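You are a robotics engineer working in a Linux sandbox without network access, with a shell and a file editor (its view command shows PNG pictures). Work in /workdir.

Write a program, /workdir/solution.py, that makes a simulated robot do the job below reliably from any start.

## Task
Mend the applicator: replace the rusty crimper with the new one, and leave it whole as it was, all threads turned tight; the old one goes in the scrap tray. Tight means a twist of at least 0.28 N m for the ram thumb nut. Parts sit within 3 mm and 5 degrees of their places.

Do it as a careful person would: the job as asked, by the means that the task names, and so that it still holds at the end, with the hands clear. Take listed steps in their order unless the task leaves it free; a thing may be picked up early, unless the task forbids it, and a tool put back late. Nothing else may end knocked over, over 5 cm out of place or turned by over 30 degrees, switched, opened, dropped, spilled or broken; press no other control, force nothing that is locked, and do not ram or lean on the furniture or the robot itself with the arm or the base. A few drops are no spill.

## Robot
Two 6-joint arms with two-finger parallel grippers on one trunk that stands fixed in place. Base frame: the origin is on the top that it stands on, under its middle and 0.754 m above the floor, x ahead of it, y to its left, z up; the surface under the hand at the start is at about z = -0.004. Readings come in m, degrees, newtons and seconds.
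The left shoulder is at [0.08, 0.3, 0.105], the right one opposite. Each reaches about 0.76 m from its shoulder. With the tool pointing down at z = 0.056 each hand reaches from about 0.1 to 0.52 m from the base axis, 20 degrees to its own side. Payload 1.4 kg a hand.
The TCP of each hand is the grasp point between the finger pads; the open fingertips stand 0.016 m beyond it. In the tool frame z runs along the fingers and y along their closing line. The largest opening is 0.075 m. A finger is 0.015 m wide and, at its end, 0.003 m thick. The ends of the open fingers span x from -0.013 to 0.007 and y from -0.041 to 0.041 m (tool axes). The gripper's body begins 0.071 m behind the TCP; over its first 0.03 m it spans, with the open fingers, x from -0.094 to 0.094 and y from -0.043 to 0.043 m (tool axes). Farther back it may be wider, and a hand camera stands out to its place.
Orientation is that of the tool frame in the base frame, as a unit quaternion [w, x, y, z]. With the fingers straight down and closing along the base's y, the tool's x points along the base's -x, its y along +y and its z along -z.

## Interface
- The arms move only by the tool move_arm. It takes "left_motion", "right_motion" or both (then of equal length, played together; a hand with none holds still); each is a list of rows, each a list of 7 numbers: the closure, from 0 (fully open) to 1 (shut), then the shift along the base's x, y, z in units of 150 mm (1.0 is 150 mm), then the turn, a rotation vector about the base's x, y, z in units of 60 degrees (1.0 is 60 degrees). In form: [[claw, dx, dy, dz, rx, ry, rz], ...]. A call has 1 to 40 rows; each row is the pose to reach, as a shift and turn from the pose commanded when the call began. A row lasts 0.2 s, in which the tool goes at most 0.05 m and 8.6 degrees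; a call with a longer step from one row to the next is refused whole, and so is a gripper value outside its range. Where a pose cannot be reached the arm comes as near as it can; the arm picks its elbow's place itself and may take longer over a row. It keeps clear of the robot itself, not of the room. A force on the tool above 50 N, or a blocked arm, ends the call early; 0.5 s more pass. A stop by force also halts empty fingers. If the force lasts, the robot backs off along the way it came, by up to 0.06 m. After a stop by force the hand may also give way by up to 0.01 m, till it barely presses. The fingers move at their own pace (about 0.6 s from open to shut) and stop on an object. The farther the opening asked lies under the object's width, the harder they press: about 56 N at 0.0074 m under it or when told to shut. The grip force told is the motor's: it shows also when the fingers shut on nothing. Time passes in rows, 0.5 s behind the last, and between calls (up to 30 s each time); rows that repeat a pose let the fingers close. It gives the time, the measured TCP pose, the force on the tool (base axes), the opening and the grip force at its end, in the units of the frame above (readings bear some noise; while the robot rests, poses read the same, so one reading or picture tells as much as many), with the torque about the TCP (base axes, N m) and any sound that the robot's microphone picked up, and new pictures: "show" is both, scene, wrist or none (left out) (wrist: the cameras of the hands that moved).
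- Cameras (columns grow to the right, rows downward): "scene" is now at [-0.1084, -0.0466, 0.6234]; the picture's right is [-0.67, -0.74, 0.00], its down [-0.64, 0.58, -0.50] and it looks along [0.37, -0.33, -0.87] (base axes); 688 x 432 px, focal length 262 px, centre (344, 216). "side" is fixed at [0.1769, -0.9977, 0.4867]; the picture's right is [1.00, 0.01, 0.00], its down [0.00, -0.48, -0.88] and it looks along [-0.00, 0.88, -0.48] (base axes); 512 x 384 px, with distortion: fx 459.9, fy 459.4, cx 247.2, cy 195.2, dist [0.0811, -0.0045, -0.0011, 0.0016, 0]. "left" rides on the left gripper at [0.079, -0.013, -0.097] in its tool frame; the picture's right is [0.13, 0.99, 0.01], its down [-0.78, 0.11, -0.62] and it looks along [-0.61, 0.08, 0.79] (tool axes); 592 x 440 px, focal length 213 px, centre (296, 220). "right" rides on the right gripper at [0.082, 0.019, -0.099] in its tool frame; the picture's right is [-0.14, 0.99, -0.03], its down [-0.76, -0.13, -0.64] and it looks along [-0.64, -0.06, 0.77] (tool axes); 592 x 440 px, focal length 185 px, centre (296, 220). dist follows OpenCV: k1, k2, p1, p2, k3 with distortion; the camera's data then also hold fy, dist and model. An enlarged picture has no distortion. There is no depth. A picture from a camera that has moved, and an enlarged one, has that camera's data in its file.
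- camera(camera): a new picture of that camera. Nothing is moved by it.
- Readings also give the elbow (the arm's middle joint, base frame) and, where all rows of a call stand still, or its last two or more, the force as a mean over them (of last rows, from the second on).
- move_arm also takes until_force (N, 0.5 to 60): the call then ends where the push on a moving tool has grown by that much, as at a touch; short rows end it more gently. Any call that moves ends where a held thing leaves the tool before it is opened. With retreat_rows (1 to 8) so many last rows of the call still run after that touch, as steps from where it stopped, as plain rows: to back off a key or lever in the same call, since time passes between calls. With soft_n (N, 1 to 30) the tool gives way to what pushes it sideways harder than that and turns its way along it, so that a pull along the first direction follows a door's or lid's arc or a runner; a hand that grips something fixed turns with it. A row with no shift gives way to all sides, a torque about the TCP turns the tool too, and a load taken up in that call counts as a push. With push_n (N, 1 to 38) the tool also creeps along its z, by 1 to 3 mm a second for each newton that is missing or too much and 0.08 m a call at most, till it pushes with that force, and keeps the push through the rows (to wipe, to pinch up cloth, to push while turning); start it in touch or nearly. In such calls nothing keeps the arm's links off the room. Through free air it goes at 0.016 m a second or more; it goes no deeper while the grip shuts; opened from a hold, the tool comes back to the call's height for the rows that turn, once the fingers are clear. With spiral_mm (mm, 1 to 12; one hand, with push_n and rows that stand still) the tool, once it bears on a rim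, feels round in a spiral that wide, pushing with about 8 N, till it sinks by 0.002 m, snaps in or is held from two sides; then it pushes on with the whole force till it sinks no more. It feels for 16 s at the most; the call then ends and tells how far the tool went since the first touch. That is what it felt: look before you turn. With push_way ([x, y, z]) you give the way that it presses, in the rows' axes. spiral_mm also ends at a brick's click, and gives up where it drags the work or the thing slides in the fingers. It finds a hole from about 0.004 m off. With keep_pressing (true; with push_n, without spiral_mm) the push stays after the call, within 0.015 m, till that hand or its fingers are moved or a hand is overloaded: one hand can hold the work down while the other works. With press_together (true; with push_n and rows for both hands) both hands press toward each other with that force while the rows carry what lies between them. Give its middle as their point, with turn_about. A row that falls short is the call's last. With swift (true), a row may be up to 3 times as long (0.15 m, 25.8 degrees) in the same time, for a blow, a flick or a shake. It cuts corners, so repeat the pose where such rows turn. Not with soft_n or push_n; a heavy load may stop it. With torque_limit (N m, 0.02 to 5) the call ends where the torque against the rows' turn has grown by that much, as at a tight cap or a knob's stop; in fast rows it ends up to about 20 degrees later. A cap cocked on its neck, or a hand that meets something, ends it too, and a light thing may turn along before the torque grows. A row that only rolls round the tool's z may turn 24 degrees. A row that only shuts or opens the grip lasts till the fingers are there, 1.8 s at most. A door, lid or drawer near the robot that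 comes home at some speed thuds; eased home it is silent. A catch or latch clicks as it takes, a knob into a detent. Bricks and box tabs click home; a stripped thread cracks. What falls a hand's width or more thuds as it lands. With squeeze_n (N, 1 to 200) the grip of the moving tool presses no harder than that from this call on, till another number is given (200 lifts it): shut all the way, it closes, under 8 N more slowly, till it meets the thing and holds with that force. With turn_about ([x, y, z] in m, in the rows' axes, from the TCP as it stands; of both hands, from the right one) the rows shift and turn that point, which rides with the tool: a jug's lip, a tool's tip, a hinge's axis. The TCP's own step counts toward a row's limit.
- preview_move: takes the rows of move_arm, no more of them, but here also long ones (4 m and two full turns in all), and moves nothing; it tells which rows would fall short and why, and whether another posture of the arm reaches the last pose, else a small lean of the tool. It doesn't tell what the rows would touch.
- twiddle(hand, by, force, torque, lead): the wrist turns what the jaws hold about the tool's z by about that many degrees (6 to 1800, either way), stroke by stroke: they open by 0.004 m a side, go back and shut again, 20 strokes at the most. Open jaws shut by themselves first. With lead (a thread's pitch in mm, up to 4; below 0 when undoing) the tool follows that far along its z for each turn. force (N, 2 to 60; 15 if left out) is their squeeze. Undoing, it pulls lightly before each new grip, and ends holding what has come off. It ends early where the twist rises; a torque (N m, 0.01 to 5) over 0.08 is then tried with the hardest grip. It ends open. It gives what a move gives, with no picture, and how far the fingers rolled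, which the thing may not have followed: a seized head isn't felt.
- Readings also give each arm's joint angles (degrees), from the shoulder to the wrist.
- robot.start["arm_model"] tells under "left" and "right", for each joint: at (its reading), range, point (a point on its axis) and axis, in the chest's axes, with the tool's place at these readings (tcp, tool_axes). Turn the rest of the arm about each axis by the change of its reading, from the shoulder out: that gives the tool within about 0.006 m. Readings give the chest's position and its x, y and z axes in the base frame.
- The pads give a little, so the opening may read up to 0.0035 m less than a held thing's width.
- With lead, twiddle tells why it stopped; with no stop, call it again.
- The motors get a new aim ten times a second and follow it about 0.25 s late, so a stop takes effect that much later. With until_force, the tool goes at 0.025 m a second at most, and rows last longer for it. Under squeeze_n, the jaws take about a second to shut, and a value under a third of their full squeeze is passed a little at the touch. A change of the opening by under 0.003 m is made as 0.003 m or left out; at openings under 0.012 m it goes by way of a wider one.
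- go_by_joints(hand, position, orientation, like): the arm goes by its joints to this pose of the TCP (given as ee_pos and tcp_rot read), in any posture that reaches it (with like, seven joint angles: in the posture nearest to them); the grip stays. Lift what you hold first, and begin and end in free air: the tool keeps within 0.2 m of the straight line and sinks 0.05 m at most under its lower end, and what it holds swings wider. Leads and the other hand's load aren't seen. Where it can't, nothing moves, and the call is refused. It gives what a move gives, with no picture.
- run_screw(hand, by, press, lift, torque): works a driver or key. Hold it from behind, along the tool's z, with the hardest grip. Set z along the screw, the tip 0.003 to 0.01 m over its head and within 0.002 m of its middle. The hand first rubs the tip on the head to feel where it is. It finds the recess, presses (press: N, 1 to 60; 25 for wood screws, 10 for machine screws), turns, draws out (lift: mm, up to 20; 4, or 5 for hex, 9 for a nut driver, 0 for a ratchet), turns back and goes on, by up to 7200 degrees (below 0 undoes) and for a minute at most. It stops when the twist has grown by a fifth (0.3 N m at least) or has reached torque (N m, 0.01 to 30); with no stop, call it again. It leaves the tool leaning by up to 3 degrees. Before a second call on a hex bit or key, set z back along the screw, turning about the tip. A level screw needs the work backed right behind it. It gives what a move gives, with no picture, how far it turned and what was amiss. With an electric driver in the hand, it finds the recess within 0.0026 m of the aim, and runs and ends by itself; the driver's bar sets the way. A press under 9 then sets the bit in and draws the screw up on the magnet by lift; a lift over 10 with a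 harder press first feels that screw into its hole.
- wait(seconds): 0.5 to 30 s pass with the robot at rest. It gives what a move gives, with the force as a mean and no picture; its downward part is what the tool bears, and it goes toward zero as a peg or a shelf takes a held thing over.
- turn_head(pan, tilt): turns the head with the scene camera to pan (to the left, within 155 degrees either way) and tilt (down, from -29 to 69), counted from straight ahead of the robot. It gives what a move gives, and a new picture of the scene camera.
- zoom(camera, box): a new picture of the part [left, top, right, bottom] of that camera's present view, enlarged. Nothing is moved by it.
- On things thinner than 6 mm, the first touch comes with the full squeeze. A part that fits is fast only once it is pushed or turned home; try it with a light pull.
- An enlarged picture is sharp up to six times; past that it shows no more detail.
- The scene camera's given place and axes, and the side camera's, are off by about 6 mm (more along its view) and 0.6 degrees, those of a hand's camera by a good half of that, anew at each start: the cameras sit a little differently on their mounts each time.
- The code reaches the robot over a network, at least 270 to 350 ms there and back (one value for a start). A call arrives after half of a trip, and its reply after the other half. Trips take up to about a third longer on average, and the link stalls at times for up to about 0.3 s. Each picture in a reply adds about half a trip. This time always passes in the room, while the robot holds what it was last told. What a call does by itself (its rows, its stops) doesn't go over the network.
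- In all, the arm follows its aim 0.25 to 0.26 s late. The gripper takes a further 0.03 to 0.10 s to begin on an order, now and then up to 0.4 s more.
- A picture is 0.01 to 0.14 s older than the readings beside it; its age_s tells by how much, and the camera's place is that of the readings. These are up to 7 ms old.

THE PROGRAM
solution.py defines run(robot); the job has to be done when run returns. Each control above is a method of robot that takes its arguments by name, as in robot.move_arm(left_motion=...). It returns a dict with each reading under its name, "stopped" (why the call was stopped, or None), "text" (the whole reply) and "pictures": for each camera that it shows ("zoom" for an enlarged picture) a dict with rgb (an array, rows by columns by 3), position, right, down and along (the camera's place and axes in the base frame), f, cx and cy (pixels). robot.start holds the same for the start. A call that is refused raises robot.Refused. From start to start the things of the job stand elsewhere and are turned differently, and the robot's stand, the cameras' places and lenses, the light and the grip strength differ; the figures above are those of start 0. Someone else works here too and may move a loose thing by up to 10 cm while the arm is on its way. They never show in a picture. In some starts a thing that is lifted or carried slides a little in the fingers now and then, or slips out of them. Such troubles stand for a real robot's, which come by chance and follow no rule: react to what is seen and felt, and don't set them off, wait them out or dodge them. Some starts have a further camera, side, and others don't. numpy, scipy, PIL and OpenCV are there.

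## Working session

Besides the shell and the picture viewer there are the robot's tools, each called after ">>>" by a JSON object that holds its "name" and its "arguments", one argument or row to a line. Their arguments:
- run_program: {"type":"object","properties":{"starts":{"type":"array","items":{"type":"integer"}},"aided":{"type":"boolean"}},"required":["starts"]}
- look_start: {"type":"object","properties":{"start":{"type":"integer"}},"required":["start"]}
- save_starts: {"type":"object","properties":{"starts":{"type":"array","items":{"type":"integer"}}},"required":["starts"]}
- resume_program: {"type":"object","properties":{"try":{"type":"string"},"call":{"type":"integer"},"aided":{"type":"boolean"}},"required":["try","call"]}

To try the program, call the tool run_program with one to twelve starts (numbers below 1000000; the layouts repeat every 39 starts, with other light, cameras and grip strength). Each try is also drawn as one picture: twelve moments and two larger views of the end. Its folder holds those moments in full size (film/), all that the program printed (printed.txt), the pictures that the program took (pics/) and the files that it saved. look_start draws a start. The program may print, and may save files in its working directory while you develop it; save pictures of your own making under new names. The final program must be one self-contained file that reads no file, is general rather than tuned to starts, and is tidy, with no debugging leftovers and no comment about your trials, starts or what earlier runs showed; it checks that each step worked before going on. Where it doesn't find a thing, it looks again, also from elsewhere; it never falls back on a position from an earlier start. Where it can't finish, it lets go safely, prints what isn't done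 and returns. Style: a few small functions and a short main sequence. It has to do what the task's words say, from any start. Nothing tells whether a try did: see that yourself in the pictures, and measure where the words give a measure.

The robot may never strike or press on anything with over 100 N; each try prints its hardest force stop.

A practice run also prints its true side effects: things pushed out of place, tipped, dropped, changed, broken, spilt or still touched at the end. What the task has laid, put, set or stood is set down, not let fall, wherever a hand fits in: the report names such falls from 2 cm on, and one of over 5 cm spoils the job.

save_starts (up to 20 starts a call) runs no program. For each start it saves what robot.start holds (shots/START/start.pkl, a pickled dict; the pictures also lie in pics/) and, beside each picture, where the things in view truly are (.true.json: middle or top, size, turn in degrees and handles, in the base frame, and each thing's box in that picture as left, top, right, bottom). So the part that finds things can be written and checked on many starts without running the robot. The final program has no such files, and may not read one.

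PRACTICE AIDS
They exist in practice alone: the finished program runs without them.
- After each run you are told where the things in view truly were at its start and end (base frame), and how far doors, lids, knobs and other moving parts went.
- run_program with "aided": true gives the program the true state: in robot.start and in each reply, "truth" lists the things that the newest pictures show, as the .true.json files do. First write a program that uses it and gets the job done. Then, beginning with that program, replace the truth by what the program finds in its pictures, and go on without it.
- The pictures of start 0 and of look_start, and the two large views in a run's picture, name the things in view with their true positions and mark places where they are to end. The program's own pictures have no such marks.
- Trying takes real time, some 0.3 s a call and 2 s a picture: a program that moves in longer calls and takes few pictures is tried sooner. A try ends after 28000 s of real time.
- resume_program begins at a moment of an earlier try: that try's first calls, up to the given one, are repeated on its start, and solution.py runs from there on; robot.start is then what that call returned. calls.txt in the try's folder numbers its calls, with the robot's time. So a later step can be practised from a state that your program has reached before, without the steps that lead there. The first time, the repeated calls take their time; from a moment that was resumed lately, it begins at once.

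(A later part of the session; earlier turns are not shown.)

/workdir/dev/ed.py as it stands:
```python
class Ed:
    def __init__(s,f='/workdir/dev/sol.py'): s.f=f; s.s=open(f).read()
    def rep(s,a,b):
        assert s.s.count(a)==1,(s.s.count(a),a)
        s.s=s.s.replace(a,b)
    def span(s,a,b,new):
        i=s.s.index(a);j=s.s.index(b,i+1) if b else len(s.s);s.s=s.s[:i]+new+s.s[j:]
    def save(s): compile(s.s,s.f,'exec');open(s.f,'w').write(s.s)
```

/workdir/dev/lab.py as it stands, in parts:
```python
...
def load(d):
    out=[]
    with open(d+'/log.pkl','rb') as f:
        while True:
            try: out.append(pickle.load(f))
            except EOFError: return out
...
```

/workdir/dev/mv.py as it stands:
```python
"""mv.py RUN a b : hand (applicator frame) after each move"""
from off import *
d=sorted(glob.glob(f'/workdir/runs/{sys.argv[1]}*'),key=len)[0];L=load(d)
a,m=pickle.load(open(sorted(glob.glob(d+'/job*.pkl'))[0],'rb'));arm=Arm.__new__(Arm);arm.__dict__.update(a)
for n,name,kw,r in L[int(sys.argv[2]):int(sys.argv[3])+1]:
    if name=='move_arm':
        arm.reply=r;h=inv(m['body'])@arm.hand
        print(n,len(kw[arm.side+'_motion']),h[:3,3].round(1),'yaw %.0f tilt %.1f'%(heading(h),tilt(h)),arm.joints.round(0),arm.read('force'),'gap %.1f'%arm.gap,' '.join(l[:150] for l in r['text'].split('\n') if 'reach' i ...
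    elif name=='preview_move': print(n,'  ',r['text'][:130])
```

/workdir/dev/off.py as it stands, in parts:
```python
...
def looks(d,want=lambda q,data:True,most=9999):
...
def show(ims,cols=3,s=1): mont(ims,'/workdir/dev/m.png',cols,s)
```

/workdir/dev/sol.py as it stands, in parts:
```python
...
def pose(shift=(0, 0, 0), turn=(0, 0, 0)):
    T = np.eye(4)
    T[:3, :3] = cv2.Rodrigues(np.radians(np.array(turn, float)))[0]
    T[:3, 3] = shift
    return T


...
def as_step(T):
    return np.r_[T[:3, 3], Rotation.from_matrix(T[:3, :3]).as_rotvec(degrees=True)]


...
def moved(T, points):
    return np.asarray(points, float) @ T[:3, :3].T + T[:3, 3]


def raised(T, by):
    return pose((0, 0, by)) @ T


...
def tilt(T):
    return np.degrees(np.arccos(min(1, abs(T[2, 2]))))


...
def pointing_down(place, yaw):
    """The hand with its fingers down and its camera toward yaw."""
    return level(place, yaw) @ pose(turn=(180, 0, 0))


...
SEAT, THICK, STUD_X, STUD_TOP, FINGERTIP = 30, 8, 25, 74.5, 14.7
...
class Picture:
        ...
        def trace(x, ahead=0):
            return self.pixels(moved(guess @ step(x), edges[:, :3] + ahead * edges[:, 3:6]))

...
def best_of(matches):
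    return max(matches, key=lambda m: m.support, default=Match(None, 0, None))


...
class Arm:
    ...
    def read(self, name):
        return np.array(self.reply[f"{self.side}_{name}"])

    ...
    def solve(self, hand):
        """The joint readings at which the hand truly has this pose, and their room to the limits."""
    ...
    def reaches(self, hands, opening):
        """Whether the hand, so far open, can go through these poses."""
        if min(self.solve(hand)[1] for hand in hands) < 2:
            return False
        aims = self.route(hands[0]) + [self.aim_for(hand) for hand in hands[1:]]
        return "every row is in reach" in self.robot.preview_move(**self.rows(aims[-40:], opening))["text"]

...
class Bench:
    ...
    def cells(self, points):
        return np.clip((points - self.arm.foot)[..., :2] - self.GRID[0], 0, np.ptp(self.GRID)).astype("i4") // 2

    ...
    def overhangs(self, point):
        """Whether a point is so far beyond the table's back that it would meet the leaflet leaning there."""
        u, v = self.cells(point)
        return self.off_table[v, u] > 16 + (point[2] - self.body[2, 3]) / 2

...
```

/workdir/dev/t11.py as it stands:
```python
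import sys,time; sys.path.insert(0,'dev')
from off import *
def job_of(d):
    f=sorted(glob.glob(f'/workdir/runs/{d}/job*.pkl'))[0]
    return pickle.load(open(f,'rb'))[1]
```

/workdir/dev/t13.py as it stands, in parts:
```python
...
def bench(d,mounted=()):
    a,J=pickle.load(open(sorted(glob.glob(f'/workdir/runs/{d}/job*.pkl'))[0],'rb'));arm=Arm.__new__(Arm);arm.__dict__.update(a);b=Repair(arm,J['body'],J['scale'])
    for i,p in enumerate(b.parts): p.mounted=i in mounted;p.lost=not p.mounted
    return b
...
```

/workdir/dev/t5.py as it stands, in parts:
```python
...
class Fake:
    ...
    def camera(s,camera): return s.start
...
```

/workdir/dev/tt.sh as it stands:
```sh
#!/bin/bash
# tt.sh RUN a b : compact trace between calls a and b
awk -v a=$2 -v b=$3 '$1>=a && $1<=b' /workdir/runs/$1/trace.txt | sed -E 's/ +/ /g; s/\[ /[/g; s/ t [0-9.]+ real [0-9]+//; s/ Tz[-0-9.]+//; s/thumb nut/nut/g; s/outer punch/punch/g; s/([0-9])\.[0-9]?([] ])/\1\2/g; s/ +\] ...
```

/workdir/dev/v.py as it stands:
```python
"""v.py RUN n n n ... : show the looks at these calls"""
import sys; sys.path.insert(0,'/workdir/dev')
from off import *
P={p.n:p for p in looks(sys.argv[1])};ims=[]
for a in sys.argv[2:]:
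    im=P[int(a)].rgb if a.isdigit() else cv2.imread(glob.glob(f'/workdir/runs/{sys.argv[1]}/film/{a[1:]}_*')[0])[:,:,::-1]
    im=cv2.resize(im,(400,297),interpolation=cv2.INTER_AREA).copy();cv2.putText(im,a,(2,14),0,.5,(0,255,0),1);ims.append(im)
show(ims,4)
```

>>> {"name": "run_program", "arguments": {
  "starts": [284,285,286,287,288,289,291,292,293,294,295,296],
  "aided": true
}}

```text
start 284: the program ran to its end; ended at 1259 s after 545 calls; force stops 0; side effects: none; picture: runs/034_start284/film.png
truly, at the start (base frame, m): crimper middle [0.326, 0.158, 0.014], turned 84.0 degrees; blue spacer middle [0.209, 0.364, 0.037], turned -86.0 degrees; outer punch middle [0.21, 0.35, 0.045], turned -86.0 degrees; clamp plate middle [0.209, 0.364, 0.053], turned -86.0 degrees; ram thumb nut middle [0.207, 0.388, 0.064], turned 84.0 degrees; ram thumb nut middle [0.211, 0.34, 0.065], turned 34.0 degrees; rusty crimper middle [0.21, 0.347, 0.03], turned -86.0 degrees; scrap tray top [0.234, 0.634, 0.001], turned -74.0 degrees; scrap tray middle [0.234, 0.634, 0.01], turned -74.0 degrees; anvils bin middle [0.637, -0.238, 0.057], turned -85.0 degrees; dowels bin middle [0.626, -0.077, 0.057], turned -85.0 degrees; leaflet middle [0.477, 0.382, 0.129], turned -86.0 degrees; crimper rest middle [0.313, 0.158, 0.004], turned -75.0 degrees
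truly, at the end (base frame, m): crimper middle [0.209, 0.348, 0.03], turned -86.0 degrees; blue spacer middle [0.209, 0.363, 0.037], turned -86.0 degrees; outer punch middle [0.209, 0.351, 0.045], turned -86.0 degrees; clamp plate middle [0.209, 0.364, 0.053], turned -86.0 degrees; ram thumb nut middle [0.207, 0.388, 0.064], turned -144.0 degrees; ram thumb nut middle [0.211, 0.34, 0.064], turned -51.0 degrees; rusty crimper middle [0.233, 0.629, 0.005], turned 105.0 degrees; scrap tray top [0.231, 0.634, 0.001], turned -74.0 degrees; scrap tray middle [0.231, 0.634, 0.01], turned -74.0 degrees; anvils bin middle [0.637, -0.238, 0.057], turned -85.0 degrees; dowels bin middle [0.626, -0.077, 0.057], turned -85.0 degrees; leaflet middle [0.477, 0.382, 0.129], turned -86.0 degrees; crimper rest middle [0.305, 0.155, 0.004], turned -78.0 degrees
The applicator is mended.
real 1116

start 285: the program ran to its end; ended at 1280 s after 563 calls; force stops 0; side effects: none; picture: runs/034_start285/film.png
truly, at the start (base frame, m): crimper middle [0.282, -0.513, 0.011], turned 109.0 degrees; blue spacer middle [0.306, -0.293, 0.038], turned -84.0 degrees; outer punch middle [0.307, -0.308, 0.046], turned -84.0 degrees; clamp plate middle [0.306, -0.293, 0.055], turned -84.0 degrees; ram thumb nut middle [0.303, -0.267, 0.068], turned -141.0 degrees; ram thumb nut middle [0.308, -0.319, 0.069], turned 101.0 degrees; rusty crimper middle [0.308, -0.311, 0.03], turned -84.0 degrees; scrap tray top [0.147, -0.031, -0.002], turned -87.0 degrees; leaflet middle [0.545, -0.269, 0.125], turned -79.0 degrees; shims bin middle [0.633, 0.379, 0.053], turned -85.0 degrees; pawls bin middle [0.64, 0.213, 0.053], turned -85.0 degrees; crimper rest middle [0.277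, -0.515, 0.0], turned -71.0 degrees; guides bin middle [0.657, 0.052, 0.053], turned -85.0 degrees; scrap tray middle [0.147, -0.031, 0.007], turned -87.0 degrees; spacers bin middle [0.72, -0.557, 0.053], turned -85.0 degrees; washers bin middle [0.591, 0.683, 0.053], turned -83.0 degrees
truly, at the end (base frame, m): crimper middle [0.307, -0.311, 0.03], turned -84.0 degrees; blue spacer middle [0.306, -0.292, 0.038], turned -84.0 degrees; outer punch middle [0.307, -0.307, 0.046], turned -84.0 degrees; clamp plate middle [0.305, -0.293, 0.055], turned -84.0 degrees; ram thumb nut middle [0.303, -0.267, 0.067], turned 175.0 degrees; ram thumb nut middle [0.308, -0.319, 0.067], turned -164.0 degrees; rusty crimper middle [0.146, -0.032, 0.002], turned 93.0 degrees; scrap tray top [0.147, -0.031, -0.002], turned -87.0 degrees; scrap tray middle [0.147, -0.031, 0.007], turned -87.0 degrees; shims bin middle [0.633, 0.379, 0.053], turned -85.0 degrees; pawls bin middle [0.64, 0.213, 0.053], turned -85.0 degrees; leaflet middle [0.545, -0.269, 0.125], turned -79.0 degrees; guides bin middle [0.657, 0.052, 0.053], turned -85.0 degrees; crimper rest middle [0.277, -0.515, 0.0], turned -71.0 degrees; washers bin middle [0.591, 0.683, 0.053], turned -83.0 degrees
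The applicator is mended.
real 1118

start 286: the program ran to its end; ended at 1583 s after 684 calls; force stops 0; side effects: none; picture: runs/034_start286/film.png
truly, at the start (base frame, m): crimper middle [0.25, 0.126, 0.011], turned -74.0 degrees; blue spacer middle [0.263, 0.305, 0.036], turned -89.0 degrees; outer punch middle [0.263, 0.291, 0.044], turned -89.0 degrees; clamp plate middle [0.263, 0.306, 0.053], turned -89.0 degrees; ram thumb nut middle [0.262, 0.331, 0.064], turned -89.0 degrees; ram thumb nut middle [0.263, 0.28, 0.066], turned -101.0 degrees; rusty crimper middle [0.263, 0.288, 0.028], turned -89.0 degrees; scrap tray top [0.358, 0.52, -0.002], turned -100.0 degrees; leaflet middle [0.531, 0.309, 0.131], turned -89.0 degrees; crimper rest middle [0.247, 0.155, 0.0], turned -65.0 degrees; scrap tray middle [0.358, 0.52, 0.008], turned -100.0 degrees; anvils bin middle [0.656, -0.319, 0.057], turned -88.0 degrees; dowels bin middle [0.654, -0.157, 0.057], turned -89.0 degrees; spacers bin middle [0.652, 0.005, 0.057], turned -90.0 degrees; guides bin middle [0.644, 0.617, 0.057], turned -90.0 degrees
truly, at the end (base frame, m): crimper middle [0.263, 0.289, 0.028], turned -89.0 degrees; blue spacer middle [0.262, 0.305, 0.036], turned -89.0 degrees; outer punch middle [0.263, 0.292, 0.044], turned -89.0 degrees; clamp plate middle [0.263, 0.306, 0.053], turned -88.0 degrees; ram thumb nut middle [0.262, 0.331, 0.064], turned -171.0 degrees; ram thumb nut middle [0.263, 0.28, 0.064], turned 102.0 degrees; rusty crimper middle [0.359, 0.516, 0.002], turned 80.0 degrees; scrap tray top [0.36, 0.519, -0.002], turned -100.0 degrees; scrap tray middle [0.36, 0.519, 0.008], turned -100.0 degrees; anvils bin middle [0.656,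 -0.319, 0.057], turned -88.0 degrees; dowels bin middle [0.654, -0.157, 0.057], turned -89.0 degrees; crimper rest middle [0.244, 0.154, 0.0], turned -65.0 degrees; leaflet middle [0.543, 0.309, 0.131], turned -91.0 degrees; spacers bin middle [0.652, 0.005, 0.057], turned -90.0 degrees
Trying again: the thumb nut is not between the fingers.
Trying again: the thumb nut is not between the fingers.
Trying again: the thumb nut is not between the fingers.
The applicator is mended.
real 1342

start 287: the program ran to its end; ended at 1574 s after 646 calls; force stops 0; side effects: none; picture: runs/034_start287/film.png
truly, at the start (base frame, m): crimper middle [0.344, 0.061, 0.012], turned -113.0 degrees; blue spacer middle [0.272, 0.298, 0.037], turned -93.0 degrees; outer punch middle [0.271, 0.284, 0.045], turned -93.0 degrees; clamp plate middle [0.272, 0.298, 0.053], turned -93.0 degrees; ram thumb nut middle [0.274, 0.323, 0.065], turned 97.0 degrees; ram thumb nut middle [0.271, 0.273, 0.064], turned 71.0 degrees; rusty crimper middle [0.271, 0.281, 0.029], turned -93.0 degrees; scrap tray top [0.136, 0.524, -0.001], turned -56.0 degrees; leaflet middle [0.54, 0.282, 0.13], turned -93.0 degrees; anvils bin middle [0.619, -0.354, 0.058], turned -93.0 degrees; crimper rest middle [0.345, 0.064, 0.002], turned -113.0 degrees; dowels bin middle [0.629, -0.192, 0.058], turned -93.0 degrees; scrap tray middle [0.136, 0.524, 0.009], turned -56.0 degrees; spacers bin middle [0.638, -0.03, 0.058], turned -94.0 degrees; guides bin middle [0.675, 0.581, 0.058], turned -94.0 degrees
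truly, at the end (base frame, m): crimper middle [0.271, 0.282, 0.029], turned -93.0 degrees; blue spacer middle [0.273, 0.297, 0.037], turned -93.0 degrees; outer punch middle [0.272, 0.285, 0.045], turned -93.0 degrees; clamp plate middle [0.272, 0.299, 0.053], turned -93.0 degrees; ram thumb nut middle [0.274, 0.323, 0.064], turned -60.0 degrees; ram thumb nut middle [0.271, 0.273, 0.064], turned 11.0 degrees; rusty crimper middle [0.134, 0.521, 0.003], turned 124.0 degrees; scrap tray top [0.136, 0.524, -0.001], turned -56.0 degrees; scrap tray middle [0.136, 0.524, 0.009], turned -56.0 degrees; anvils bin middle [0.619, -0.354, 0.058], turned -93.0 degrees; dowels bin middle [0.629, -0.192, 0.058], turned -93.0 degrees; spacers bin middle [0.638, -0.03, 0.058], turned -94.0 degrees; leaflet middle [0.54, 0.282, 0.13], turned -93.0 degrees; crimper rest middle [0.345, 0.064, 0.002], turned -113.0 degrees
Trying again: the clamp plate is not between the fingers.
The applicator is mended.
real 1308

start 288: the program ran to its end; ended at 1321 s after 587 calls; force stops 0; side effects: none; picture: runs/034_start288/film.png
truly, at the start (base frame, m): crimper middle [0.236, 0.169, 0.01], turned -69.0 degrees; blue spacer middle [0.247, 0.335, 0.037], turned -91.0 degrees; outer punch middle [0.247, 0.321, 0.045], turned -91.0 degrees; clamp plate middle [0.247, 0.335, 0.054], turned -91.0 degrees; ram thumb nut middle [0.248, 0.361, 0.068], turned -159.0 degrees; ram thumb nut middle [0.247, 0.309, 0.067], turned -61.0 degrees; rusty crimper middle [0.247, 0.317, 0.029], turned -91.0 degrees; scrap tray top [0.229, 0.623, -0.003], turned -114.0 degrees; leaflet middle [0.516, 0.333, 0.132], turned -91.0 degrees; anvils bin middle [0.625, -0.299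, 0.055], turned -90.0 degrees; crimper rest middle [0.228, 0.149, 0.0], turned -91.0 degrees; dowels bin middle [0.627, -0.137, 0.055], turned -90.0 degrees; spacers bin middle [0.629, 0.025, 0.055], turned -91.0 degrees; scrap tray middle [0.229, 0.623, 0.007], turned -114.0 degrees; guides bin middle [0.636, 0.637, 0.055], turned -91.0 degrees
truly, at the end (base frame, m): crimper middle [0.247, 0.318, 0.029], turned -91.0 degrees; blue spacer middle [0.248, 0.335, 0.037], turned -91.0 degrees; outer punch middle [0.248, 0.32, 0.045], turned -91.0 degrees; clamp plate middle [0.247, 0.335, 0.054], turned -91.0 degrees; ram thumb nut middle [0.248, 0.361, 0.066], turned -124.0 degrees; ram thumb nut middle [0.247, 0.309, 0.066], turned -168.0 degrees; rusty crimper middle [0.228, 0.618, 0.001], turned 66.0 degrees; scrap tray top [0.229, 0.623, -0.003], turned -114.0 degrees; scrap tray middle [0.229, 0.623, 0.007], turned -114.0 degrees; anvils bin middle [0.625, -0.299, 0.055], turned -90.0 degrees; dowels bin middle [0.627, -0.137, 0.055], turned -90.0 degrees; crimper rest middle [0.231, 0.151, 0.0], turned -92.0 degrees; leaflet middle [0.516, 0.333, 0.132], turned -91.0 degrees; spacers bin middle [0.629, 0.025, 0.055], turned -91.0 degrees
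The applicator is mended.
real 1112

start 289: the program ran to its end; ended at 1416 s after 602 calls; force stops 0; side effects: none; picture: runs/034_start289/film.png
truly, at the start (base frame, m): crimper middle [0.232, 0.108, 0.012], turned -77.0 degrees; blue spacer middle [0.255, 0.322, 0.036], turned -91.0 degrees; outer punch middle [0.255, 0.308, 0.043], turned -91.0 degrees; clamp plate middle [0.255, 0.322, 0.051], turned -92.0 degrees; ram thumb nut middle [0.256, 0.346, 0.063], turned 14.0 degrees; ram thumb nut middle [0.255, 0.297, 0.064], turned 132.0 degrees; rusty crimper middle [0.255, 0.305, 0.028], turned -91.0 degrees; scrap tray top [0.176, 0.505, -0.001], turned -95.0 degrees; leaflet middle [0.524, 0.314, 0.133], turned -91.0 degrees; anvils bin middle [0.625, -0.318, 0.054], turned -91.0 degrees; crimper rest middle [0.22, 0.106, 0.001], turned -101.0 degrees; dowels bin middle [0.629, -0.156, 0.054], turned -91.0 degrees; scrap tray middle [0.176, 0.505, 0.009], turned -95.0 degrees; spacers bin middle [0.633, 0.006, 0.054], turned -92.0 degrees; guides bin middle [0.648, 0.618, 0.054], turned -92.0 degrees
truly, at the end (base frame, m): crimper middle [0.255, 0.306, 0.028], turned -91.0 degrees; blue spacer middle [0.255, 0.321, 0.036], turned -92.0 degrees; outer punch middle [0.255, 0.308, 0.043], turned -91.0 degrees; clamp plate middle [0.256, 0.322, 0.051], turned -91.0 degrees; ram thumb nut middle [0.256, 0.346, 0.062], turned -19.0 degrees; ram thumb nut middle [0.255, 0.297, 0.062], turned 156.0 degrees; rusty crimper middle [0.175, 0.501, 0.003], turned 85.0 degrees; scrap tray top [0.176, 0.505, -0.001], turned -95.0 degrees; scrap tray middle [0.176, 0.505, 0.009], turned -95.0 degrees; anvils bin middle [0.625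, -0.318, 0.054], turned -91.0 degrees; dowels bin middle [0.629, -0.156, 0.054], turned -91.0 degrees; leaflet middle [0.524, 0.314, 0.133], turned -91.0 degrees; crimper rest middle [0.216, 0.105, 0.001], turned -99.0 degrees; spacers bin middle [0.633, 0.006, 0.054], turned -92.0 degrees
The applicator is mended.
real 1220

start 291: the program ran to its end; ended at 1397 s after 604 calls; force stops 0; side effects: none; picture: runs/034_start291/film.png
truly, at the start (base frame, m): crimper middle [0.348, 0.013, 0.012], turned -101.0 degrees; blue spacer middle [0.248, 0.252, 0.037], turned -93.0 degrees; outer punch middle [0.247, 0.238, 0.045], turned -93.0 degrees; clamp plate middle [0.248, 0.252, 0.053], turned -93.0 degrees; ram thumb nut middle [0.25, 0.277, 0.065], turned 127.0 degrees; ram thumb nut middle [0.247, 0.227, 0.065], turned -67.0 degrees; rusty crimper middle [0.247, 0.235, 0.029], turned -93.0 degrees; scrap tray top [0.183, 0.471, -0.001], turned -124.0 degrees; leaflet middle [0.515, 0.226, 0.124], turned -93.0 degrees; dowels bin middle [0.608, -0.236, 0.058], turned -93.0 degrees; anvils bin middle [0.6, -0.398, 0.058], turned -92.0 degrees; scrap tray middle [0.183, 0.471, 0.009], turned -124.0 degrees; crimper rest middle [0.349, 0.017, 0.001], turned -101.0 degrees; spacers bin middle [0.617, -0.074, 0.058], turned -94.0 degrees; guides bin middle [0.649, 0.537, 0.058], turned -94.0 degrees
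truly, at the end (base frame, m): crimper middle [0.247, 0.235, 0.029], turned -93.0 degrees; blue spacer middle [0.249, 0.251, 0.037], turned -93.0 degrees; outer punch middle [0.247, 0.238, 0.045], turned -93.0 degrees; clamp plate middle [0.249, 0.252, 0.053], turned -93.0 degrees; ram thumb nut middle [0.25, 0.277, 0.064], turned -141.0 degrees; ram thumb nut middle [0.247, 0.227, 0.064], turned 18.0 degrees; rusty crimper middle [0.183, 0.471, 0.003], turned 56.0 degrees; scrap tray middle [0.183, 0.471, 0.009], turned -124.0 degrees; dowels bin middle [0.608, -0.236, 0.058], turned -93.0 degrees; anvils bin middle [0.6, -0.398, 0.058], turned -92.0 degrees; leaflet middle [0.516, 0.226, 0.124], turned -93.0 degrees; spacers bin middle [0.617, -0.074, 0.058], turned -94.0 degrees; crimper rest middle [0.349, 0.017, 0.002], turned -101.0 degrees; guides bin middle [0.649, 0.537, 0.058], turned -94.0 degrees
Trying again: the thumb nut is not between the fingers.
Trying again: the hand did not get to its place.
The applicator is mended.
real 1192

start 292: the program ran to its end; ended at 1413 s after 582 calls; force stops 0; side effects: none; picture: runs/034_start292/film.png
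truly, at the start (base frame, m): crimper middle [0.37, 0.205, 0.008], turned -99.0 degrees; blue spacer middle [0.251, 0.311, 0.031], turned -92.0 degrees; outer punch middle [0.25, 0.297, 0.038], turned -92.0 degrees; clamp plate middle [0.251, 0.311, 0.046], turned -92.0 degrees; ram thumb nut middle [0.251, 0.335, 0.057], turned -92.0 degrees; ram thumb nut middle [0.25, 0.287, 0.059], turned 107.0 degrees; rusty crimper middle [0.25, 0.294, 0.023], turned -92.0 degrees; scrap tray top [0.256, 0.571, -0.005], turned -57.0 degrees; leaflet middle [0.517, 0.301, 0.125], turned -91.0 degrees; crimper rest middle [0.371, 0.209, -0.002], turned -99.0 degrees; anvils bin middle [0.619, -0.33, 0.053], turned -91.0 degrees; dowels bin middle [0.623, -0.168, 0.053], turned -91.0 degrees; scrap tray middle [0.256, 0.571, 0.005], turned -57.0 degrees; spacers bin middle [0.628, -0.006, 0.053], turned -92.0 degrees; guides bin middle [0.644, 0.606, 0.053], turned -92.0 degrees
truly, at the end (base frame, m): crimper middle [0.25, 0.294, 0.023], turned -91.0 degrees; blue spacer middle [0.251, 0.311, 0.031], turned -91.0 degrees; outer punch middle [0.251, 0.298, 0.038], turned -91.0 degrees; clamp plate middle [0.25, 0.31, 0.046], turned -92.0 degrees; ram thumb nut middle [0.251, 0.335, 0.057], turned -165.0 degrees; ram thumb nut middle [0.25, 0.287, 0.057], turned -44.0 degrees; rusty crimper middle [0.254, 0.567, -0.002], turned 122.0 degrees; scrap tray top [0.256, 0.571, -0.005], turned -57.0 degrees; scrap tray middle [0.256, 0.571, 0.005], turned -57.0 degrees; anvils bin middle [0.619, -0.33, 0.053], turned -91.0 degrees; dowels bin middle [0.623, -0.168, 0.053], turned -91.0 degrees; crimper rest middle [0.371, 0.209, -0.002], turned -99.0 degrees; leaflet middle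 [0.517, 0.301, 0.125], turned -91.0 degrees; spacers bin middle [0.628, -0.006, 0.053], turned -92.0 degrees
The applicator is mended.
real 1170

start 293: the program ran to its end; ended at 1374 s after 573 calls; force stops 0; side effects: none; picture: runs/034_start293/film.png
truly, at the start (base frame, m): crimper middle [0.246, 0.081, 0.01], turned 125.0 degrees; blue spacer middle [0.268, 0.257, 0.035], turned -88.0 degrees; outer punch middle [0.268, 0.244, 0.043], turned -88.0 degrees; clamp plate middle [0.268, 0.257, 0.051], turned -88.0 degrees; ram thumb nut middle [0.267, 0.282, 0.062], turned -88.0 degrees; ram thumb nut middle [0.269, 0.233, 0.062], turned -88.0 degrees; rusty crimper middle [0.268, 0.241, 0.027], turned -88.0 degrees; scrap tray top [0.208, 0.516, -0.003], turned -100.0 degrees; leaflet middle [0.502, 0.269, 0.126], turned -91.0 degrees; crimper rest middle [0.236, 0.076, 0.0], turned -48.0 degrees; anvils bin middle [0.679, -0.356, 0.051], turned -87.0 degrees; dowels bin middle [0.672, -0.194, 0.051], turned -87.0 degrees; scrap tray middle [0.208, 0.516, 0.007], turned -100.0 degrees; guides bin middle [0.64, 0.579, 0.051], turned -88.0 degrees; spacers bin middle [0.665, -0.032, 0.051], turned -88.0 degrees
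truly, at the end (base frame, m): crimper middle [0.269, 0.241, 0.027], turned -87.0 degrees; blue spacer middle [0.268, 0.258, 0.035], turned -88.0 degrees; outer punch middle [0.268, 0.244, 0.043], turned -88.0 degrees; clamp plate middle [0.268, 0.258, 0.051], turned -88.0 degrees; ram thumb nut middle [0.267, 0.282, 0.062], turned -172.0 degrees; ram thumb nut middle [0.269, 0.233, 0.062], turned -174.0 degrees; rusty crimper middle [0.21, 0.52, 0.001], turned 79.0 degrees; scrap tray top [0.209, 0.516, -0.003], turned -100.0 degrees; scrap tray middle [0.209, 0.516, 0.007], turned -100.0 degrees; anvils bin middle [0.679, -0.356, 0.051], turned -87.0 degrees; leaflet middle [0.502, 0.269, 0.126], turned -91.0 degrees; dowels bin middle [0.672, -0.194, 0.051], turned -87.0 degrees; crimper rest middle [0.237, 0.076, 0.0], turned -48.0 degrees; spacers bin middle [0.665, -0.032, 0.051], turned -88.0 degrees
The applicator is mended.
real 1133

start 294: the program ran to its end; ended at 1468 s after 606 calls; force stops 0; side effects: none; picture: runs/034_start294/film.png
truly, at the start (base frame, m): crimper middle [0.211, 0.105, 0.016], turned -116.0 degrees; blue spacer middle [0.236, 0.302, 0.043], turned -94.0 degrees; outer punch middle [0.235, 0.287, 0.051], turned -94.0 degrees; clamp plate middle [0.236, 0.302, 0.059], turned -94.0 degrees; ram thumb nut middle [0.238, 0.328, 0.073], turned -141.0 degrees; ram thumb nut middle [0.234, 0.276, 0.072], turned -94.0 degrees; rusty crimper middle [0.235, 0.284, 0.034], turned -94.0 degrees; scrap tray top [0.145, 0.492, 0.002], turned -136.0 degrees; leaflet middle [0.504, 0.282, 0.13], turned -94.0 degrees; anvils bin middle [0.571, -0.355, 0.063], turned -94.0 degrees; dowels bin middle [0.584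, -0.194, 0.063], turned -94.0 degrees; crimper rest middle [0.213, 0.109, 0.005], turned -116.0 degrees; scrap tray middle [0.145, 0.492, 0.012], turned -136.0 degrees; spacers bin middle [0.596, -0.032, 0.063], turned -95.0 degrees; guides bin middle [0.644, 0.578, 0.063], turned -95.0 degrees
truly, at the end (base frame, m): crimper middle [0.234, 0.284, 0.034], turned -94.0 degrees; blue spacer middle [0.236, 0.302, 0.043], turned -94.0 degrees; outer punch middle [0.235, 0.287, 0.051], turned -94.0 degrees; clamp plate middle [0.237, 0.302, 0.059], turned -95.0 degrees; ram thumb nut middle [0.238, 0.328, 0.072], turned -97.0 degrees; ram thumb nut middle [0.234, 0.276, 0.072], turned 178.0 degrees; rusty crimper middle [0.146, 0.489, 0.006], turned 44.0 degrees; scrap tray top [0.145, 0.492, 0.002], turned -136.0 degrees; scrap tray middle [0.145, 0.492, 0.012], turned -136.0 degrees; anvils bin middle [0.571, -0.355, 0.063], turned -94.0 degrees; dowels bin middle [0.584, -0.194, 0.063], turned -94.0 degrees; spacers bin middle [0.596, -0.032, 0.063], turned -95.0 degrees; leaflet middle [0.504, 0.282, 0.13], turned -94.0 degrees; crimper rest middle [0.213, 0.109, 0.005], turned -116.0 degrees
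The applicator is mended.
real 1179

start 295: the program ran to its end; ended at 1423 s after 592 calls; force stops 0; side effects: none; picture: runs/034_start295/film.png
truly, at the start (base frame, m): crimper middle [0.368, -0.47, 0.014], turned -78.0 degrees; blue spacer middle [0.279, -0.322, 0.041], turned -84.0 degrees; outer punch middle [0.281, -0.336, 0.049], turned -84.0 degrees; clamp plate middle [0.279, -0.322, 0.057], turned -84.0 degrees; ram thumb nut middle [0.277, -0.296, 0.069], turned -94.0 degrees; ram thumb nut middle [0.282, -0.347, 0.068], turned -84.0 degrees; rusty crimper middle [0.281, -0.339, 0.033], turned -84.0 degrees; scrap tray top [0.173, -0.097, 0.002], turned -94.0 degrees; leaflet middle [0.547, -0.294, 0.137], turned -84.0 degrees; crimper rest middle [0.367, -0.475, 0.004], turned -95.0 degrees; shims bin middle [0.591, 0.343, 0.063], turned -85.0 degrees; pawls bin middle [0.615, 0.183, 0.063], turned -85.0 degrees; scrap tray middle [0.173, -0.097, 0.012], turned -94.0 degrees; guides bin middle [0.632, 0.022, 0.063], turned -85.0 degrees; washers bin middle [0.568, 0.652, 0.063], turned -83.0 degrees; spacers bin middle [0.693, -0.587, 0.063], turned -85.0 degrees
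truly, at the end (base frame, m): crimper middle [0.281, -0.338, 0.033], turned -84.0 degrees; blue spacer middle [0.28, -0.322, 0.041], turned -85.0 degrees; outer punch middle [0.281, -0.335, 0.049], turned -84.0 degrees; clamp plate middle [0.279, -0.321, 0.057], turned -84.0 degrees; ram thumb nut middle [0.277, -0.296, 0.068], turned 10.0 degrees; ram thumb nut middle [0.282, -0.347, 0.068], turned -111.0 degrees; rusty crimper middle [0.171, -0.101, 0.006], turned 86.0 degrees; scrap tray top [0.173, -0.097, 0.002], turned -94.0 degrees; scrap tray middle [0.173, -0.097, 0.012], turned -94.0 degrees; shims bin middle [0.591, 0.343, 0.063], turned -85.0 degrees; pawls bin middle [0.615, 0.183, 0.063], turned -85.0 degrees; leaflet middle [0.547, -0.294, 0.137], turned -84.0 degrees; crimper rest middle [0.366, -0.475, 0.004], turned -95.0 degrees; guides bin middle [0.632, 0.022, 0.063], turned -85.0 degrees; washers bin middle [0.568, 0.652, 0.063], turned -83.0 degrees
The applicator is mended.
real 1211

start 296: the program ran to its end; ended at 1494 s after 648 calls; force stops 0; side effects: none; picture: runs/034_start296/film.png
truly, at the start (base frame, m): crimper middle [0.24, -0.37, 0.016], turned -60.0 degrees; blue spacer middle [0.176, -0.213, 0.041], turned -87.0 degrees; outer punch middle [0.177, -0.227, 0.049], turned -87.0 degrees; clamp plate middle [0.176, -0.213, 0.057], turned -87.0 degrees; ram thumb nut middle [0.175, -0.188, 0.07], turned 3.0 degrees; ram thumb nut middle [0.177, -0.238, 0.069], turned -87.0 degrees; rusty crimper middle [0.177, -0.23, 0.033], turned -87.0 degrees; scrap tray top [0.128, 0.093, 0.004], turned -108.0 degrees; crimper rest middle [0.238, -0.367, 0.006], turned -60.0 degrees; pawls bin middle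 [0.54, 0.272, 0.06], turned -88.0 degrees; leaflet middle [0.45, -0.196, 0.125], turned -81.0 degrees; shims bin middle [0.532, 0.433, 0.06], turned -87.0 degrees; guides bin middle [0.547, 0.11, 0.06], turned -88.0 degrees; scrap tray middle [0.128, 0.093, 0.014], turned -108.0 degrees; spacers bin middle [0.574, -0.502, 0.06], turned -88.0 degrees
truly, at the end (base frame, m): crimper middle [0.176, -0.23, 0.033], turned -87.0 degrees; blue spacer middle [0.176, -0.214, 0.041], turned -88.0 degrees; outer punch middle [0.176, -0.226, 0.049], turned -88.0 degrees; clamp plate middle [0.176, -0.213, 0.057], turned -87.0 degrees; ram thumb nut middle [0.175, -0.188, 0.069], turned -92.0 degrees; ram thumb nut middle [0.177, -0.238, 0.069], turned -94.0 degrees; rusty crimper middle [0.124, 0.094, 0.008], turned -108.0 degrees; scrap tray top [0.127, 0.094, 0.004], turned -108.0 degrees; scrap tray middle [0.127, 0.094, 0.014], turned -108.0 degrees; pawls bin middle [0.54, 0.272, 0.06], turned -88.0 degrees; crimper rest middle [0.236, -0.367, 0.006], turned -63.0 degrees; shims bin middle [0.532, 0.433, 0.06], turned -87.0 degrees; leaflet middle [0.45, -0.196, 0.125], turned -81.0 degrees; guides bin middle [0.547, 0.11, 0.06], turned -88.0 degrees
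Trying again: the new crimper is not between the fingers.
Trying again: the new crimper is not between the fingers.
The applicator is mended.
real 1292
```

```bash
cd /workdir; for s in 286 291 296; do echo == $s; dev/tt.sh 034_start$s 0 9999 | grep -v 'r72\|> find\|> fetch\|confirm' | awk '{a[NR]=$0} /!!/ && !(p) {for(i=NR-3;i<=NR;i++) if(i>last) print a[i]; last=NR; print "--"} {p=/!!/}'; done; python dev/t31.py 034 | grep 'hold\|settle\|gap\|found'
```

```text
== 286
 341 > lower_on nut
 342 follow stopped in row 5 (left hand): the held thing left the tool; the commanded pose is now the measured one
 344 slide [0 0 -0 0 0 0] F[-0 -0 -1] gap39.0
 344 !! lower_on nut the nut is not between the fingers
--
 506 > lower_on nut
 507 follow stopped in row 17 (left hand): the held thing left the tool; the commanded pose is now the measured one
 509 slide [1 0 -0 0 -0 0] F[-0 -0 -0] gap39.0
 509 !! lower_on nut the nut is not between the fingers
--
 545 > lower_on nut
 546 follow stopped in row 6 (left hand): the held thing left the tool; the commanded pose is now the measured one
 548 slide [0 0 -0 -0 0 -0] F[1 -0 -1] gap39.0
 548 !! lower_on nut the nut is not between the fingers
--
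== 291
 147 slide [1 0 1 -0 0 0] F[-1 -0 -2] gap23.4
 147 > set_down
 148 follow stopped in row 34 (left hand): the held thing left the tool; the commanded pose is now the measured one
 150 !! set_down the nut is not between the fingers
--
 466 follow the left forearm leant on something, up to 22 N
 467 follow the left forearm leant on something, up to 27 N
 468 follow the left forearm leant on something, up to 33 N | hardest press of base, trunk or arm so far: 33 N
 468 !! settle the hand did not get to its place
--
== 296
 272 close_on new crimper gap -0 [-2 -1 14] yaw 180 tilt 0.4
 272 > set_down
 273 follow stopped in row 4 (right hand): the held thing left the tool; the commanded pose is now the measured one
 275 !! set_down the new crimper is not between the fingers
--
 292 free_place new crimper [237 124 0 0 0 0]
 294 spot new crimper r40 1.00 face 0 [154 25 6 -0 0 112]
 297 settle [-0 -0 -0 0 -0 0] F[0 0 -0] gap34.5
 301 !! close_on new crimper the new crimper is not between the fingers
--
found at       n= 14 med -33.00 low -309(296@309) -283(296@283) -37(296@37)
gap            n=155 med -1.10 low -2.0(286@580) -1.9(288@322) -1.9(288@449) high (-0.3, '288@238')
hold           n= 74 med  0.92 low 0.58(295@303) 0.62(295@309) 0.75(292@365)
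settle         n=254 med -0.60 low -2.6(287@317) -2.5(289@223) -2.3(291@349)
```

```bash
cd /workdir; grep -l 'leant' runs/*/trace.txt | while read f; do echo $f $(grep -c leant $f) $(grep -o 'the [a-z]* [a-z ]* leant.*N' $f | tail -1 | cut -c1-110); done; dev/tt.sh 034_start291 450 500 | grep -v 'r72\|> find\|> fetch\|confirm' | head -24; cd dev; python mv.py 034_start291 460 469 | cut -c1-140 | tail -7
```

```text
runs/028_start1007/trace.txt 2 the left forearm leant on something, up to 16 N
runs/031_start1018/trace.txt 6 the left forearm leant on something, up to 36 N | hardest press of base, trunk or arm so far: 36 N
runs/031_start1019/trace.txt 4 the left forearm leant on something, up to 8 N
runs/034_start291/trace.txt 6 the left forearm leant on something, up to 29 N | hardest press of base, trunk or arm so far: 33 N
 451 spot nut r40 0.66 face 2 [-89 109 1 -0 0 0]
 454 settle [-0 -0 -0 0 0 -0] F[-1 0 -0] gap39.4
 456 close_on nut gap -1 [-3 -1 18] yaw 180 tilt 0.5
 456 > set_down
 461 spot nut r40 0.61 face 2 [125 73 1 -0 0 144]
 463 spot nut r40 1.00 face 2 [125 72 0 -0 0 145]
 464 follow the left forearm leant on something, up to 15 N
 465 follow the left forearm leant on something, up to 15 N
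 466 follow the left forearm leant on something, up to 22 N
 467 follow the left forearm leant on something, up to 27 N
 468 follow the left forearm leant on something, up to 33 N | hardest press of base, trunk or arm so far: 33 N
 468 !! settle the hand did not get to its place
 468 !! turn_over nut the hand did not get to its place
 468 !! fetch nut the hand did not get to its place
 468 !! mount nut the hand did not get to its place
 468 > mount nut
 470 choose_hold nut [3 0 18] yaw 0 tilt 0.0
 470 > turn_over nut
 471 follow the left forearm leant on something, up to 29 N | hardest press of base, trunk or arm so far: 33 N
 472 follow hardest press of base, trunk or arm so far: 33 N
 477 follow hardest press of base, trunk or arm so far: 33 N
 478 spot nut r40 0.81 face 2 [124 72 1 0 -0 145]
 479 follow hardest press of base, trunk or arm so far: 33 N
 480 follow hardest press of base, trunk or arm so far: 33 N
462 16 [117.8  78.6  51.1] yaw -35 tilt 34.3 [ 12.  24. 106.  62.  60.  60.] [-1.9 -0.6  1.3] gap 38.7 
464 4 [118.7  79.2  46. ] yaw -36 tilt 34.2 [ 12.  24. 108.  60.  60.  60.] [-0.6  1.1  4.2] gap 38.7 
465 14 [118.8  79.   45. ] yaw -36 tilt 34.3 [ 12.  24. 108.  59.  59.  60.] [-3.4  0.7  3.8] gap 38.7 
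466 15 [119.5  80.1  43.6] yaw -36 tilt 34.5 [ 12.  24. 108.  59.  59.  60.] [-3.1  0.8  6.3] gap 38.7 
467 15 [119.8  80.1  37.8] yaw -36 tilt 34.4 [ 12.  25. 109.  58.  59.  60.] [-7.1  0.2  8.8] gap 38.7 
468 14 [119.4  79.7  38.1] yaw -36 tilt 34.5 [ 12.  25. 108.  58.  59.  60.] [-7.7 -0.2 11.3] gap 38.7 
469    every row is in reach
```

```bash
cd /workdir/dev; cat > t33.py <<'E'
from t13 import *
from lab import loadrun
for d in('034_start291','031_start1018','031_start1019','028_start1007'):
    b=bench(d);arm=b.arm;ns=[int(l.split()[0]) for l in open(f'/workdir/runs/{d}/trace.txt') if 'leant' in l]
    print(d,ns)
    p=looks(d,lambda q,c:ns[0]-3<=q['n']<=ns[0]+1,9)
    if not p: continue
    hand=p[-1].hand if hasattr(p[-1],'hand') else p[-1].camera@inv(arm.mount);j=arm.solve(hand)[0];T=np.eye(4);P=[]
    for axis,point,angle in zip(arm.axes,arm.points,j-arm.home):
        P.append(moved(T,point));t=pose(point,axis*angle);t[:3,3]-=t[:3,:3]@point;T=T@t
    print(p[-1].tag,j.round(),'\n',moved(inv(b.body),P[2:]+[hand[:3,3]]).round().tolist(),'\n in tool',moved(inv(hand),P[3:]).round().tolist())
E
python t33.py; python v.py 034_start291 463 f08 f09 478; cat ../shots/18/pics/*scene.true.json | python -c "
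import json,sys
for t in json.load(sys.stdin) if 1 else 0:
    if 'leaflet' in str(t): print(t)" 2>/dev/null | cut -c1-300
```

```text
034_start291 [464, 465, 466, 467, 468, 471]
turn_over thumb nut [ 12.  24. 106.  62.  60.  60.] 
 [[-21.0, -41.0, 347.0], [15.0, 181.0, 232.0], [18.0, 202.0, 151.0], [29.0, 155.0, 130.0], [118.0, 79.0, 51.0]] 
 in tool [[-16.0, -23.0, -231.0], [-69.0, -43.0, -169.0], [-52.0, -11.0, -132.0]]
031_start1018 [366, 368, 369, 370, 371, 372]
turn_over thumb nut [17. 28. 96. 68. 57. 60.] 
 [[94.0, -50.0, 338.0], [164.0, 175.0, 247.0], [170.0, 197.0, 167.0], [175.0, 148.0, 146.0], [253.0, 67.0, 64.0]] 
 in tool [[-13.0, -22.0, -230.0], [-67.0, -42.0, -168.0], [-47.0, -9.0, -131.0]]
031_start1019 [955, 956, 974, 975]
028_start1007 [271, 381]
fetch clamp plate [  1.  26.  94.  71. 116.  30.] 
 [[22.0, -31.0, 349.0], [5.0, 211.0, 278.0], [3.0, 235.0, 198.0], [-9.0, 189.0, 174.0], [-42.0, 117.0, 61.0]] 
 in tool [[-63.0, 25.0, -232.0], [-83.0, -22.0, -165.0], [-49.0, -4.0, -130.0]]
```

View /workdir/dev/m.png

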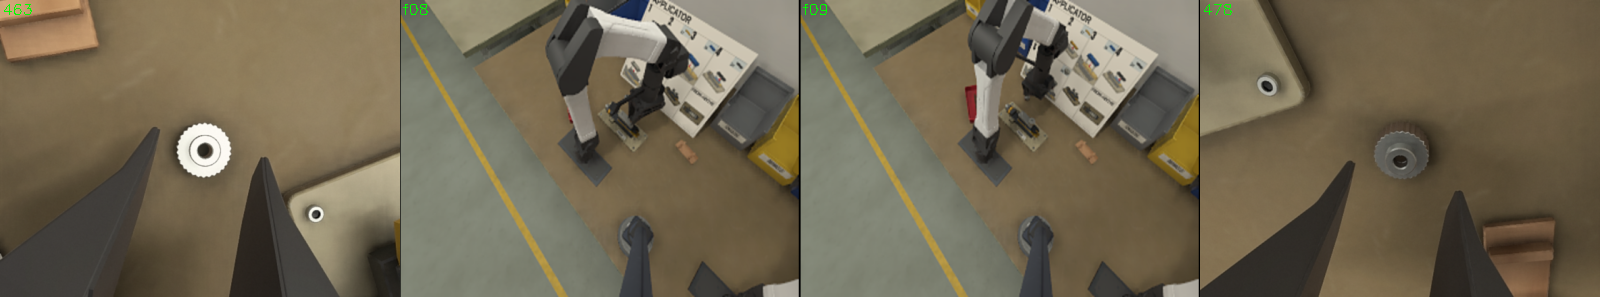

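```bash
cd /workdir/dev; cat > e7.py <<'E'
from ed import Ed
e=Ed()
e.span('''    def overhangs(self, point):''','''    def gets_to''','''    def overhangs(self, hand, opening):
        """Whether fingers, gripper or wrist are so far past the table's back that they meet the leaflet there."""
        tips = [(0, side * (opening / 2 + 4), FINGERTIP) for side in (-1, 1)]
        wrist = moved(hand, (-44, 0, -160)) + [75, 0, -10]
        points = np.vstack([wrist, moved(hand, [*tips, *product((-94, 94), (-20, 20), [-71])])])
        u, v = self.cells(points).T
        return any(self.off_table[v, u] > 16 + (points[:, 2] - self.body[2, 3]) / 2)

''')
e.span('''        tips = [(0, side * (opening / 2 + 4), FINGERTIP) for side in (-1, 1)]
        if any(self.overhangs''','''        inward = pose(''','')
e.rep('''        return self.arm.reaches([raised(hand, 45), raised(hand, -3), inward @ hand], opening)''','''        hands = [raised(hand, 45), raised(hand, -3), inward @ hand]
        return not self.overhangs(hand, opening) and self.arm.reaches(hands, opening)''')
e.save()
E
python e7.py; grep -h -B1 -A6 'measure_hold *0.[56]' ../runs/034_start295/trace.txt | cut -c1-120 | head -16; cat > t34.py <<'E'
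from t13 import *
ims=[]
for d,n in(('034_start295',303),('034_start295',309),('033_start242',319)):
    p=looks(d,lambda q,c:q['n']==n,1)[0];ims.append(cv2.resize(p.rgb,(440,327)))
show(ims,3)
E
python t34.py
```

```text
 301   > lower_on blue spacer t 756.3 real 613
 303     measure_hold  0.58 [ 1.5 -0.1 15.6] yaw 179.6 tilt 4.1
 304     see_body  0.98 [ 0.1 -0.3 -0.1  0.   0.  -0.1]
 305     settle  [-0.   0.4  0.5  0.1 -0.1  0.1] F[-0.8  0.  -0.7] Tz-0.03 gap21.1
 306     slide  [-0.7  1.7  0.4  0.6  0.1  0. ] F[0.1 0.6 0.7] Tz0.0 gap21.1
 307     slide  [0.  2.1 6.1 0.8 0.2 0. ] F[0.6 0.1 8.1] Tz-0.03 gap21.1
 308     slide  [ 1.7  1.   0.7  0.5 -0.3 -0.1] F[ 0.3  0.3 -2.3] Tz0.0 gap21.1
 309     measure_hold  0.62 [ 1.3 -0.2 15.3] yaw 179.9 tilt 4.1
 310     see_body  1.00 [-0.1 -0.9  0.2  0.   0.  -0.1]
 314     settle  [ 0.5  0.2  0.3  0.2 -0.1 -0.2] F[0.  1.  0.3] Tz-0.02 gap21.1
 315     slide  [-0.2  1.9 -1.   0.6  0.   0. ] F[-0.6 -0.2  0.3] Tz0.0 gap21.1
 316     slide  [0.7 2.4 5.8 0.7 0.2 0.2] F[-1.9  1.1  7.9] Tz0.02 gap21.1
 319   see_body  0.99 [-0.8 -0.9  0.4  0.   0.  -0.1]
 320   rise_of blue spacer 0.4 0.95 0.95 0.95 0.95
```

View /workdir/dev/m.png

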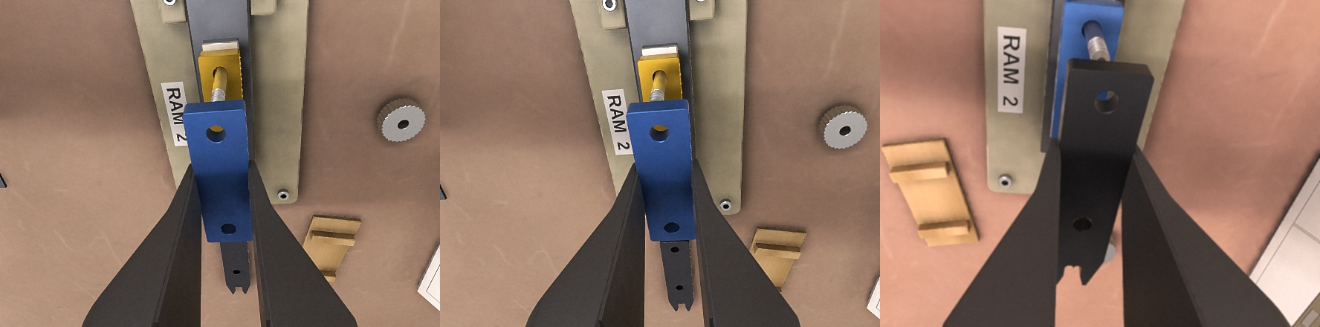

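```bash
cd /workdir/dev; cat > t35.py <<'E'
from t13 import *
import re
R=[]
for f in sorted(glob.glob('/workdir/runs/03[234]_*/trace.txt')):
    d=f.split('/')[-2];T=open(f).read().split('\n');W={};b=bench(d)
    for l in T:
        w=l.split()
        if len(w)>3 and w[1]=='>' and w[2]=='lower_on': name=w[3]
        if len(w)>3 and w[1]=='measure_hold': W[int(w[0])]=(name,float(w[2]),np.array(l.split('[')[1].split(']')[0].split(),float),float(w[-3]),float(w[-1]))
    for p in looks(d,lambda q,c:q['n'] in W,30):
        name,s,xyz,yaw,tl=W[p.n];part=next(q for q in b.parts if q.name.startswith(name));hand=p.camera@inv(b.arm.mount)
        hold=pointing_down(xyz,yaw);g=hand@inv(hold)
        m0=best_of(p.fit(part.shape,g,b.IN_HAND,r) for r in(2,4,8))
        m1=best_of(p.fit(part.shape,hand@pose((0,0,12+z),(0,a,0))@pose((0,0,-12))@inv(hold),b.IN_HAND,r) for r in(2,6) for a in(0,-5,5,-10,10) for z in(0,2,-2))
        e=as_step(inv(m0.pose)@m1.pose);R.append((m1.support-m0.support,*abs(e)))
        if m1.support-m0.support>.07 or m0.support<.8: print(d[9:],p.n,name,'%.2f %.2f %.2f'%(s,m0.support,m1.support),tl,e,'%.1f'%tilt(inv(m1.pose)@hand))
print(len(R),np.percentile(R,[50,90,99],axis=0))
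E
python t35.py
```

```text
196 281 blue 0.86 0.90 0.98 1.3 [-1.07 -0.39  1.52  0.08  1.07  0.33] 0.2
229 272 new 0.97 0.89 0.98 0.6 [ 0.72  0.28 -1.48 -0.04 -1.44 -0.29] 1.4
229 349 clamp 0.92 0.90 0.99 0.8 [-0.88 -0.25 -1.15  0.04  0.57 -0.18] 0.8
242 319 outer 0.54 0.58 0.86 2.4 [ 1.31 -0.36  1.53  0.07  2.76  0.69] 0.8
286 320 clamp 0.92 0.91 1.00 0.5 [-1.2  -0.32  1.74  0.05  1.25  0.2 ] 0.6
287 425 thumb 0.94 0.85 0.93 0.3 [-0.18  0.91 -1.08 -0.07 -0.01  0.  ] 0.3
292 365 thumb 0.75 0.78 0.81 0.2 [ 0.3  -0.85  1.17  0.04 -0.39  0.  ] 0.4
295 303 blue 0.58 0.63 0.95 4.1 [ 0.94  0.09  1.28  0.05  4.59 -0.32] 1.1
295 309 blue 0.62 0.58 1.00 4.1 [ 2.12 -0.12 -0.36  0.05  3.5  -0.41] 0.2
181 [[0.01 0.3  0.07 0.53 0.01 0.25 0.  ]
 [0.05 1.1  0.85 1.53 0.12 1.03 0.22]
 [0.29 1.85 0.92 2.28 0.22 2.91 0.55]]
```

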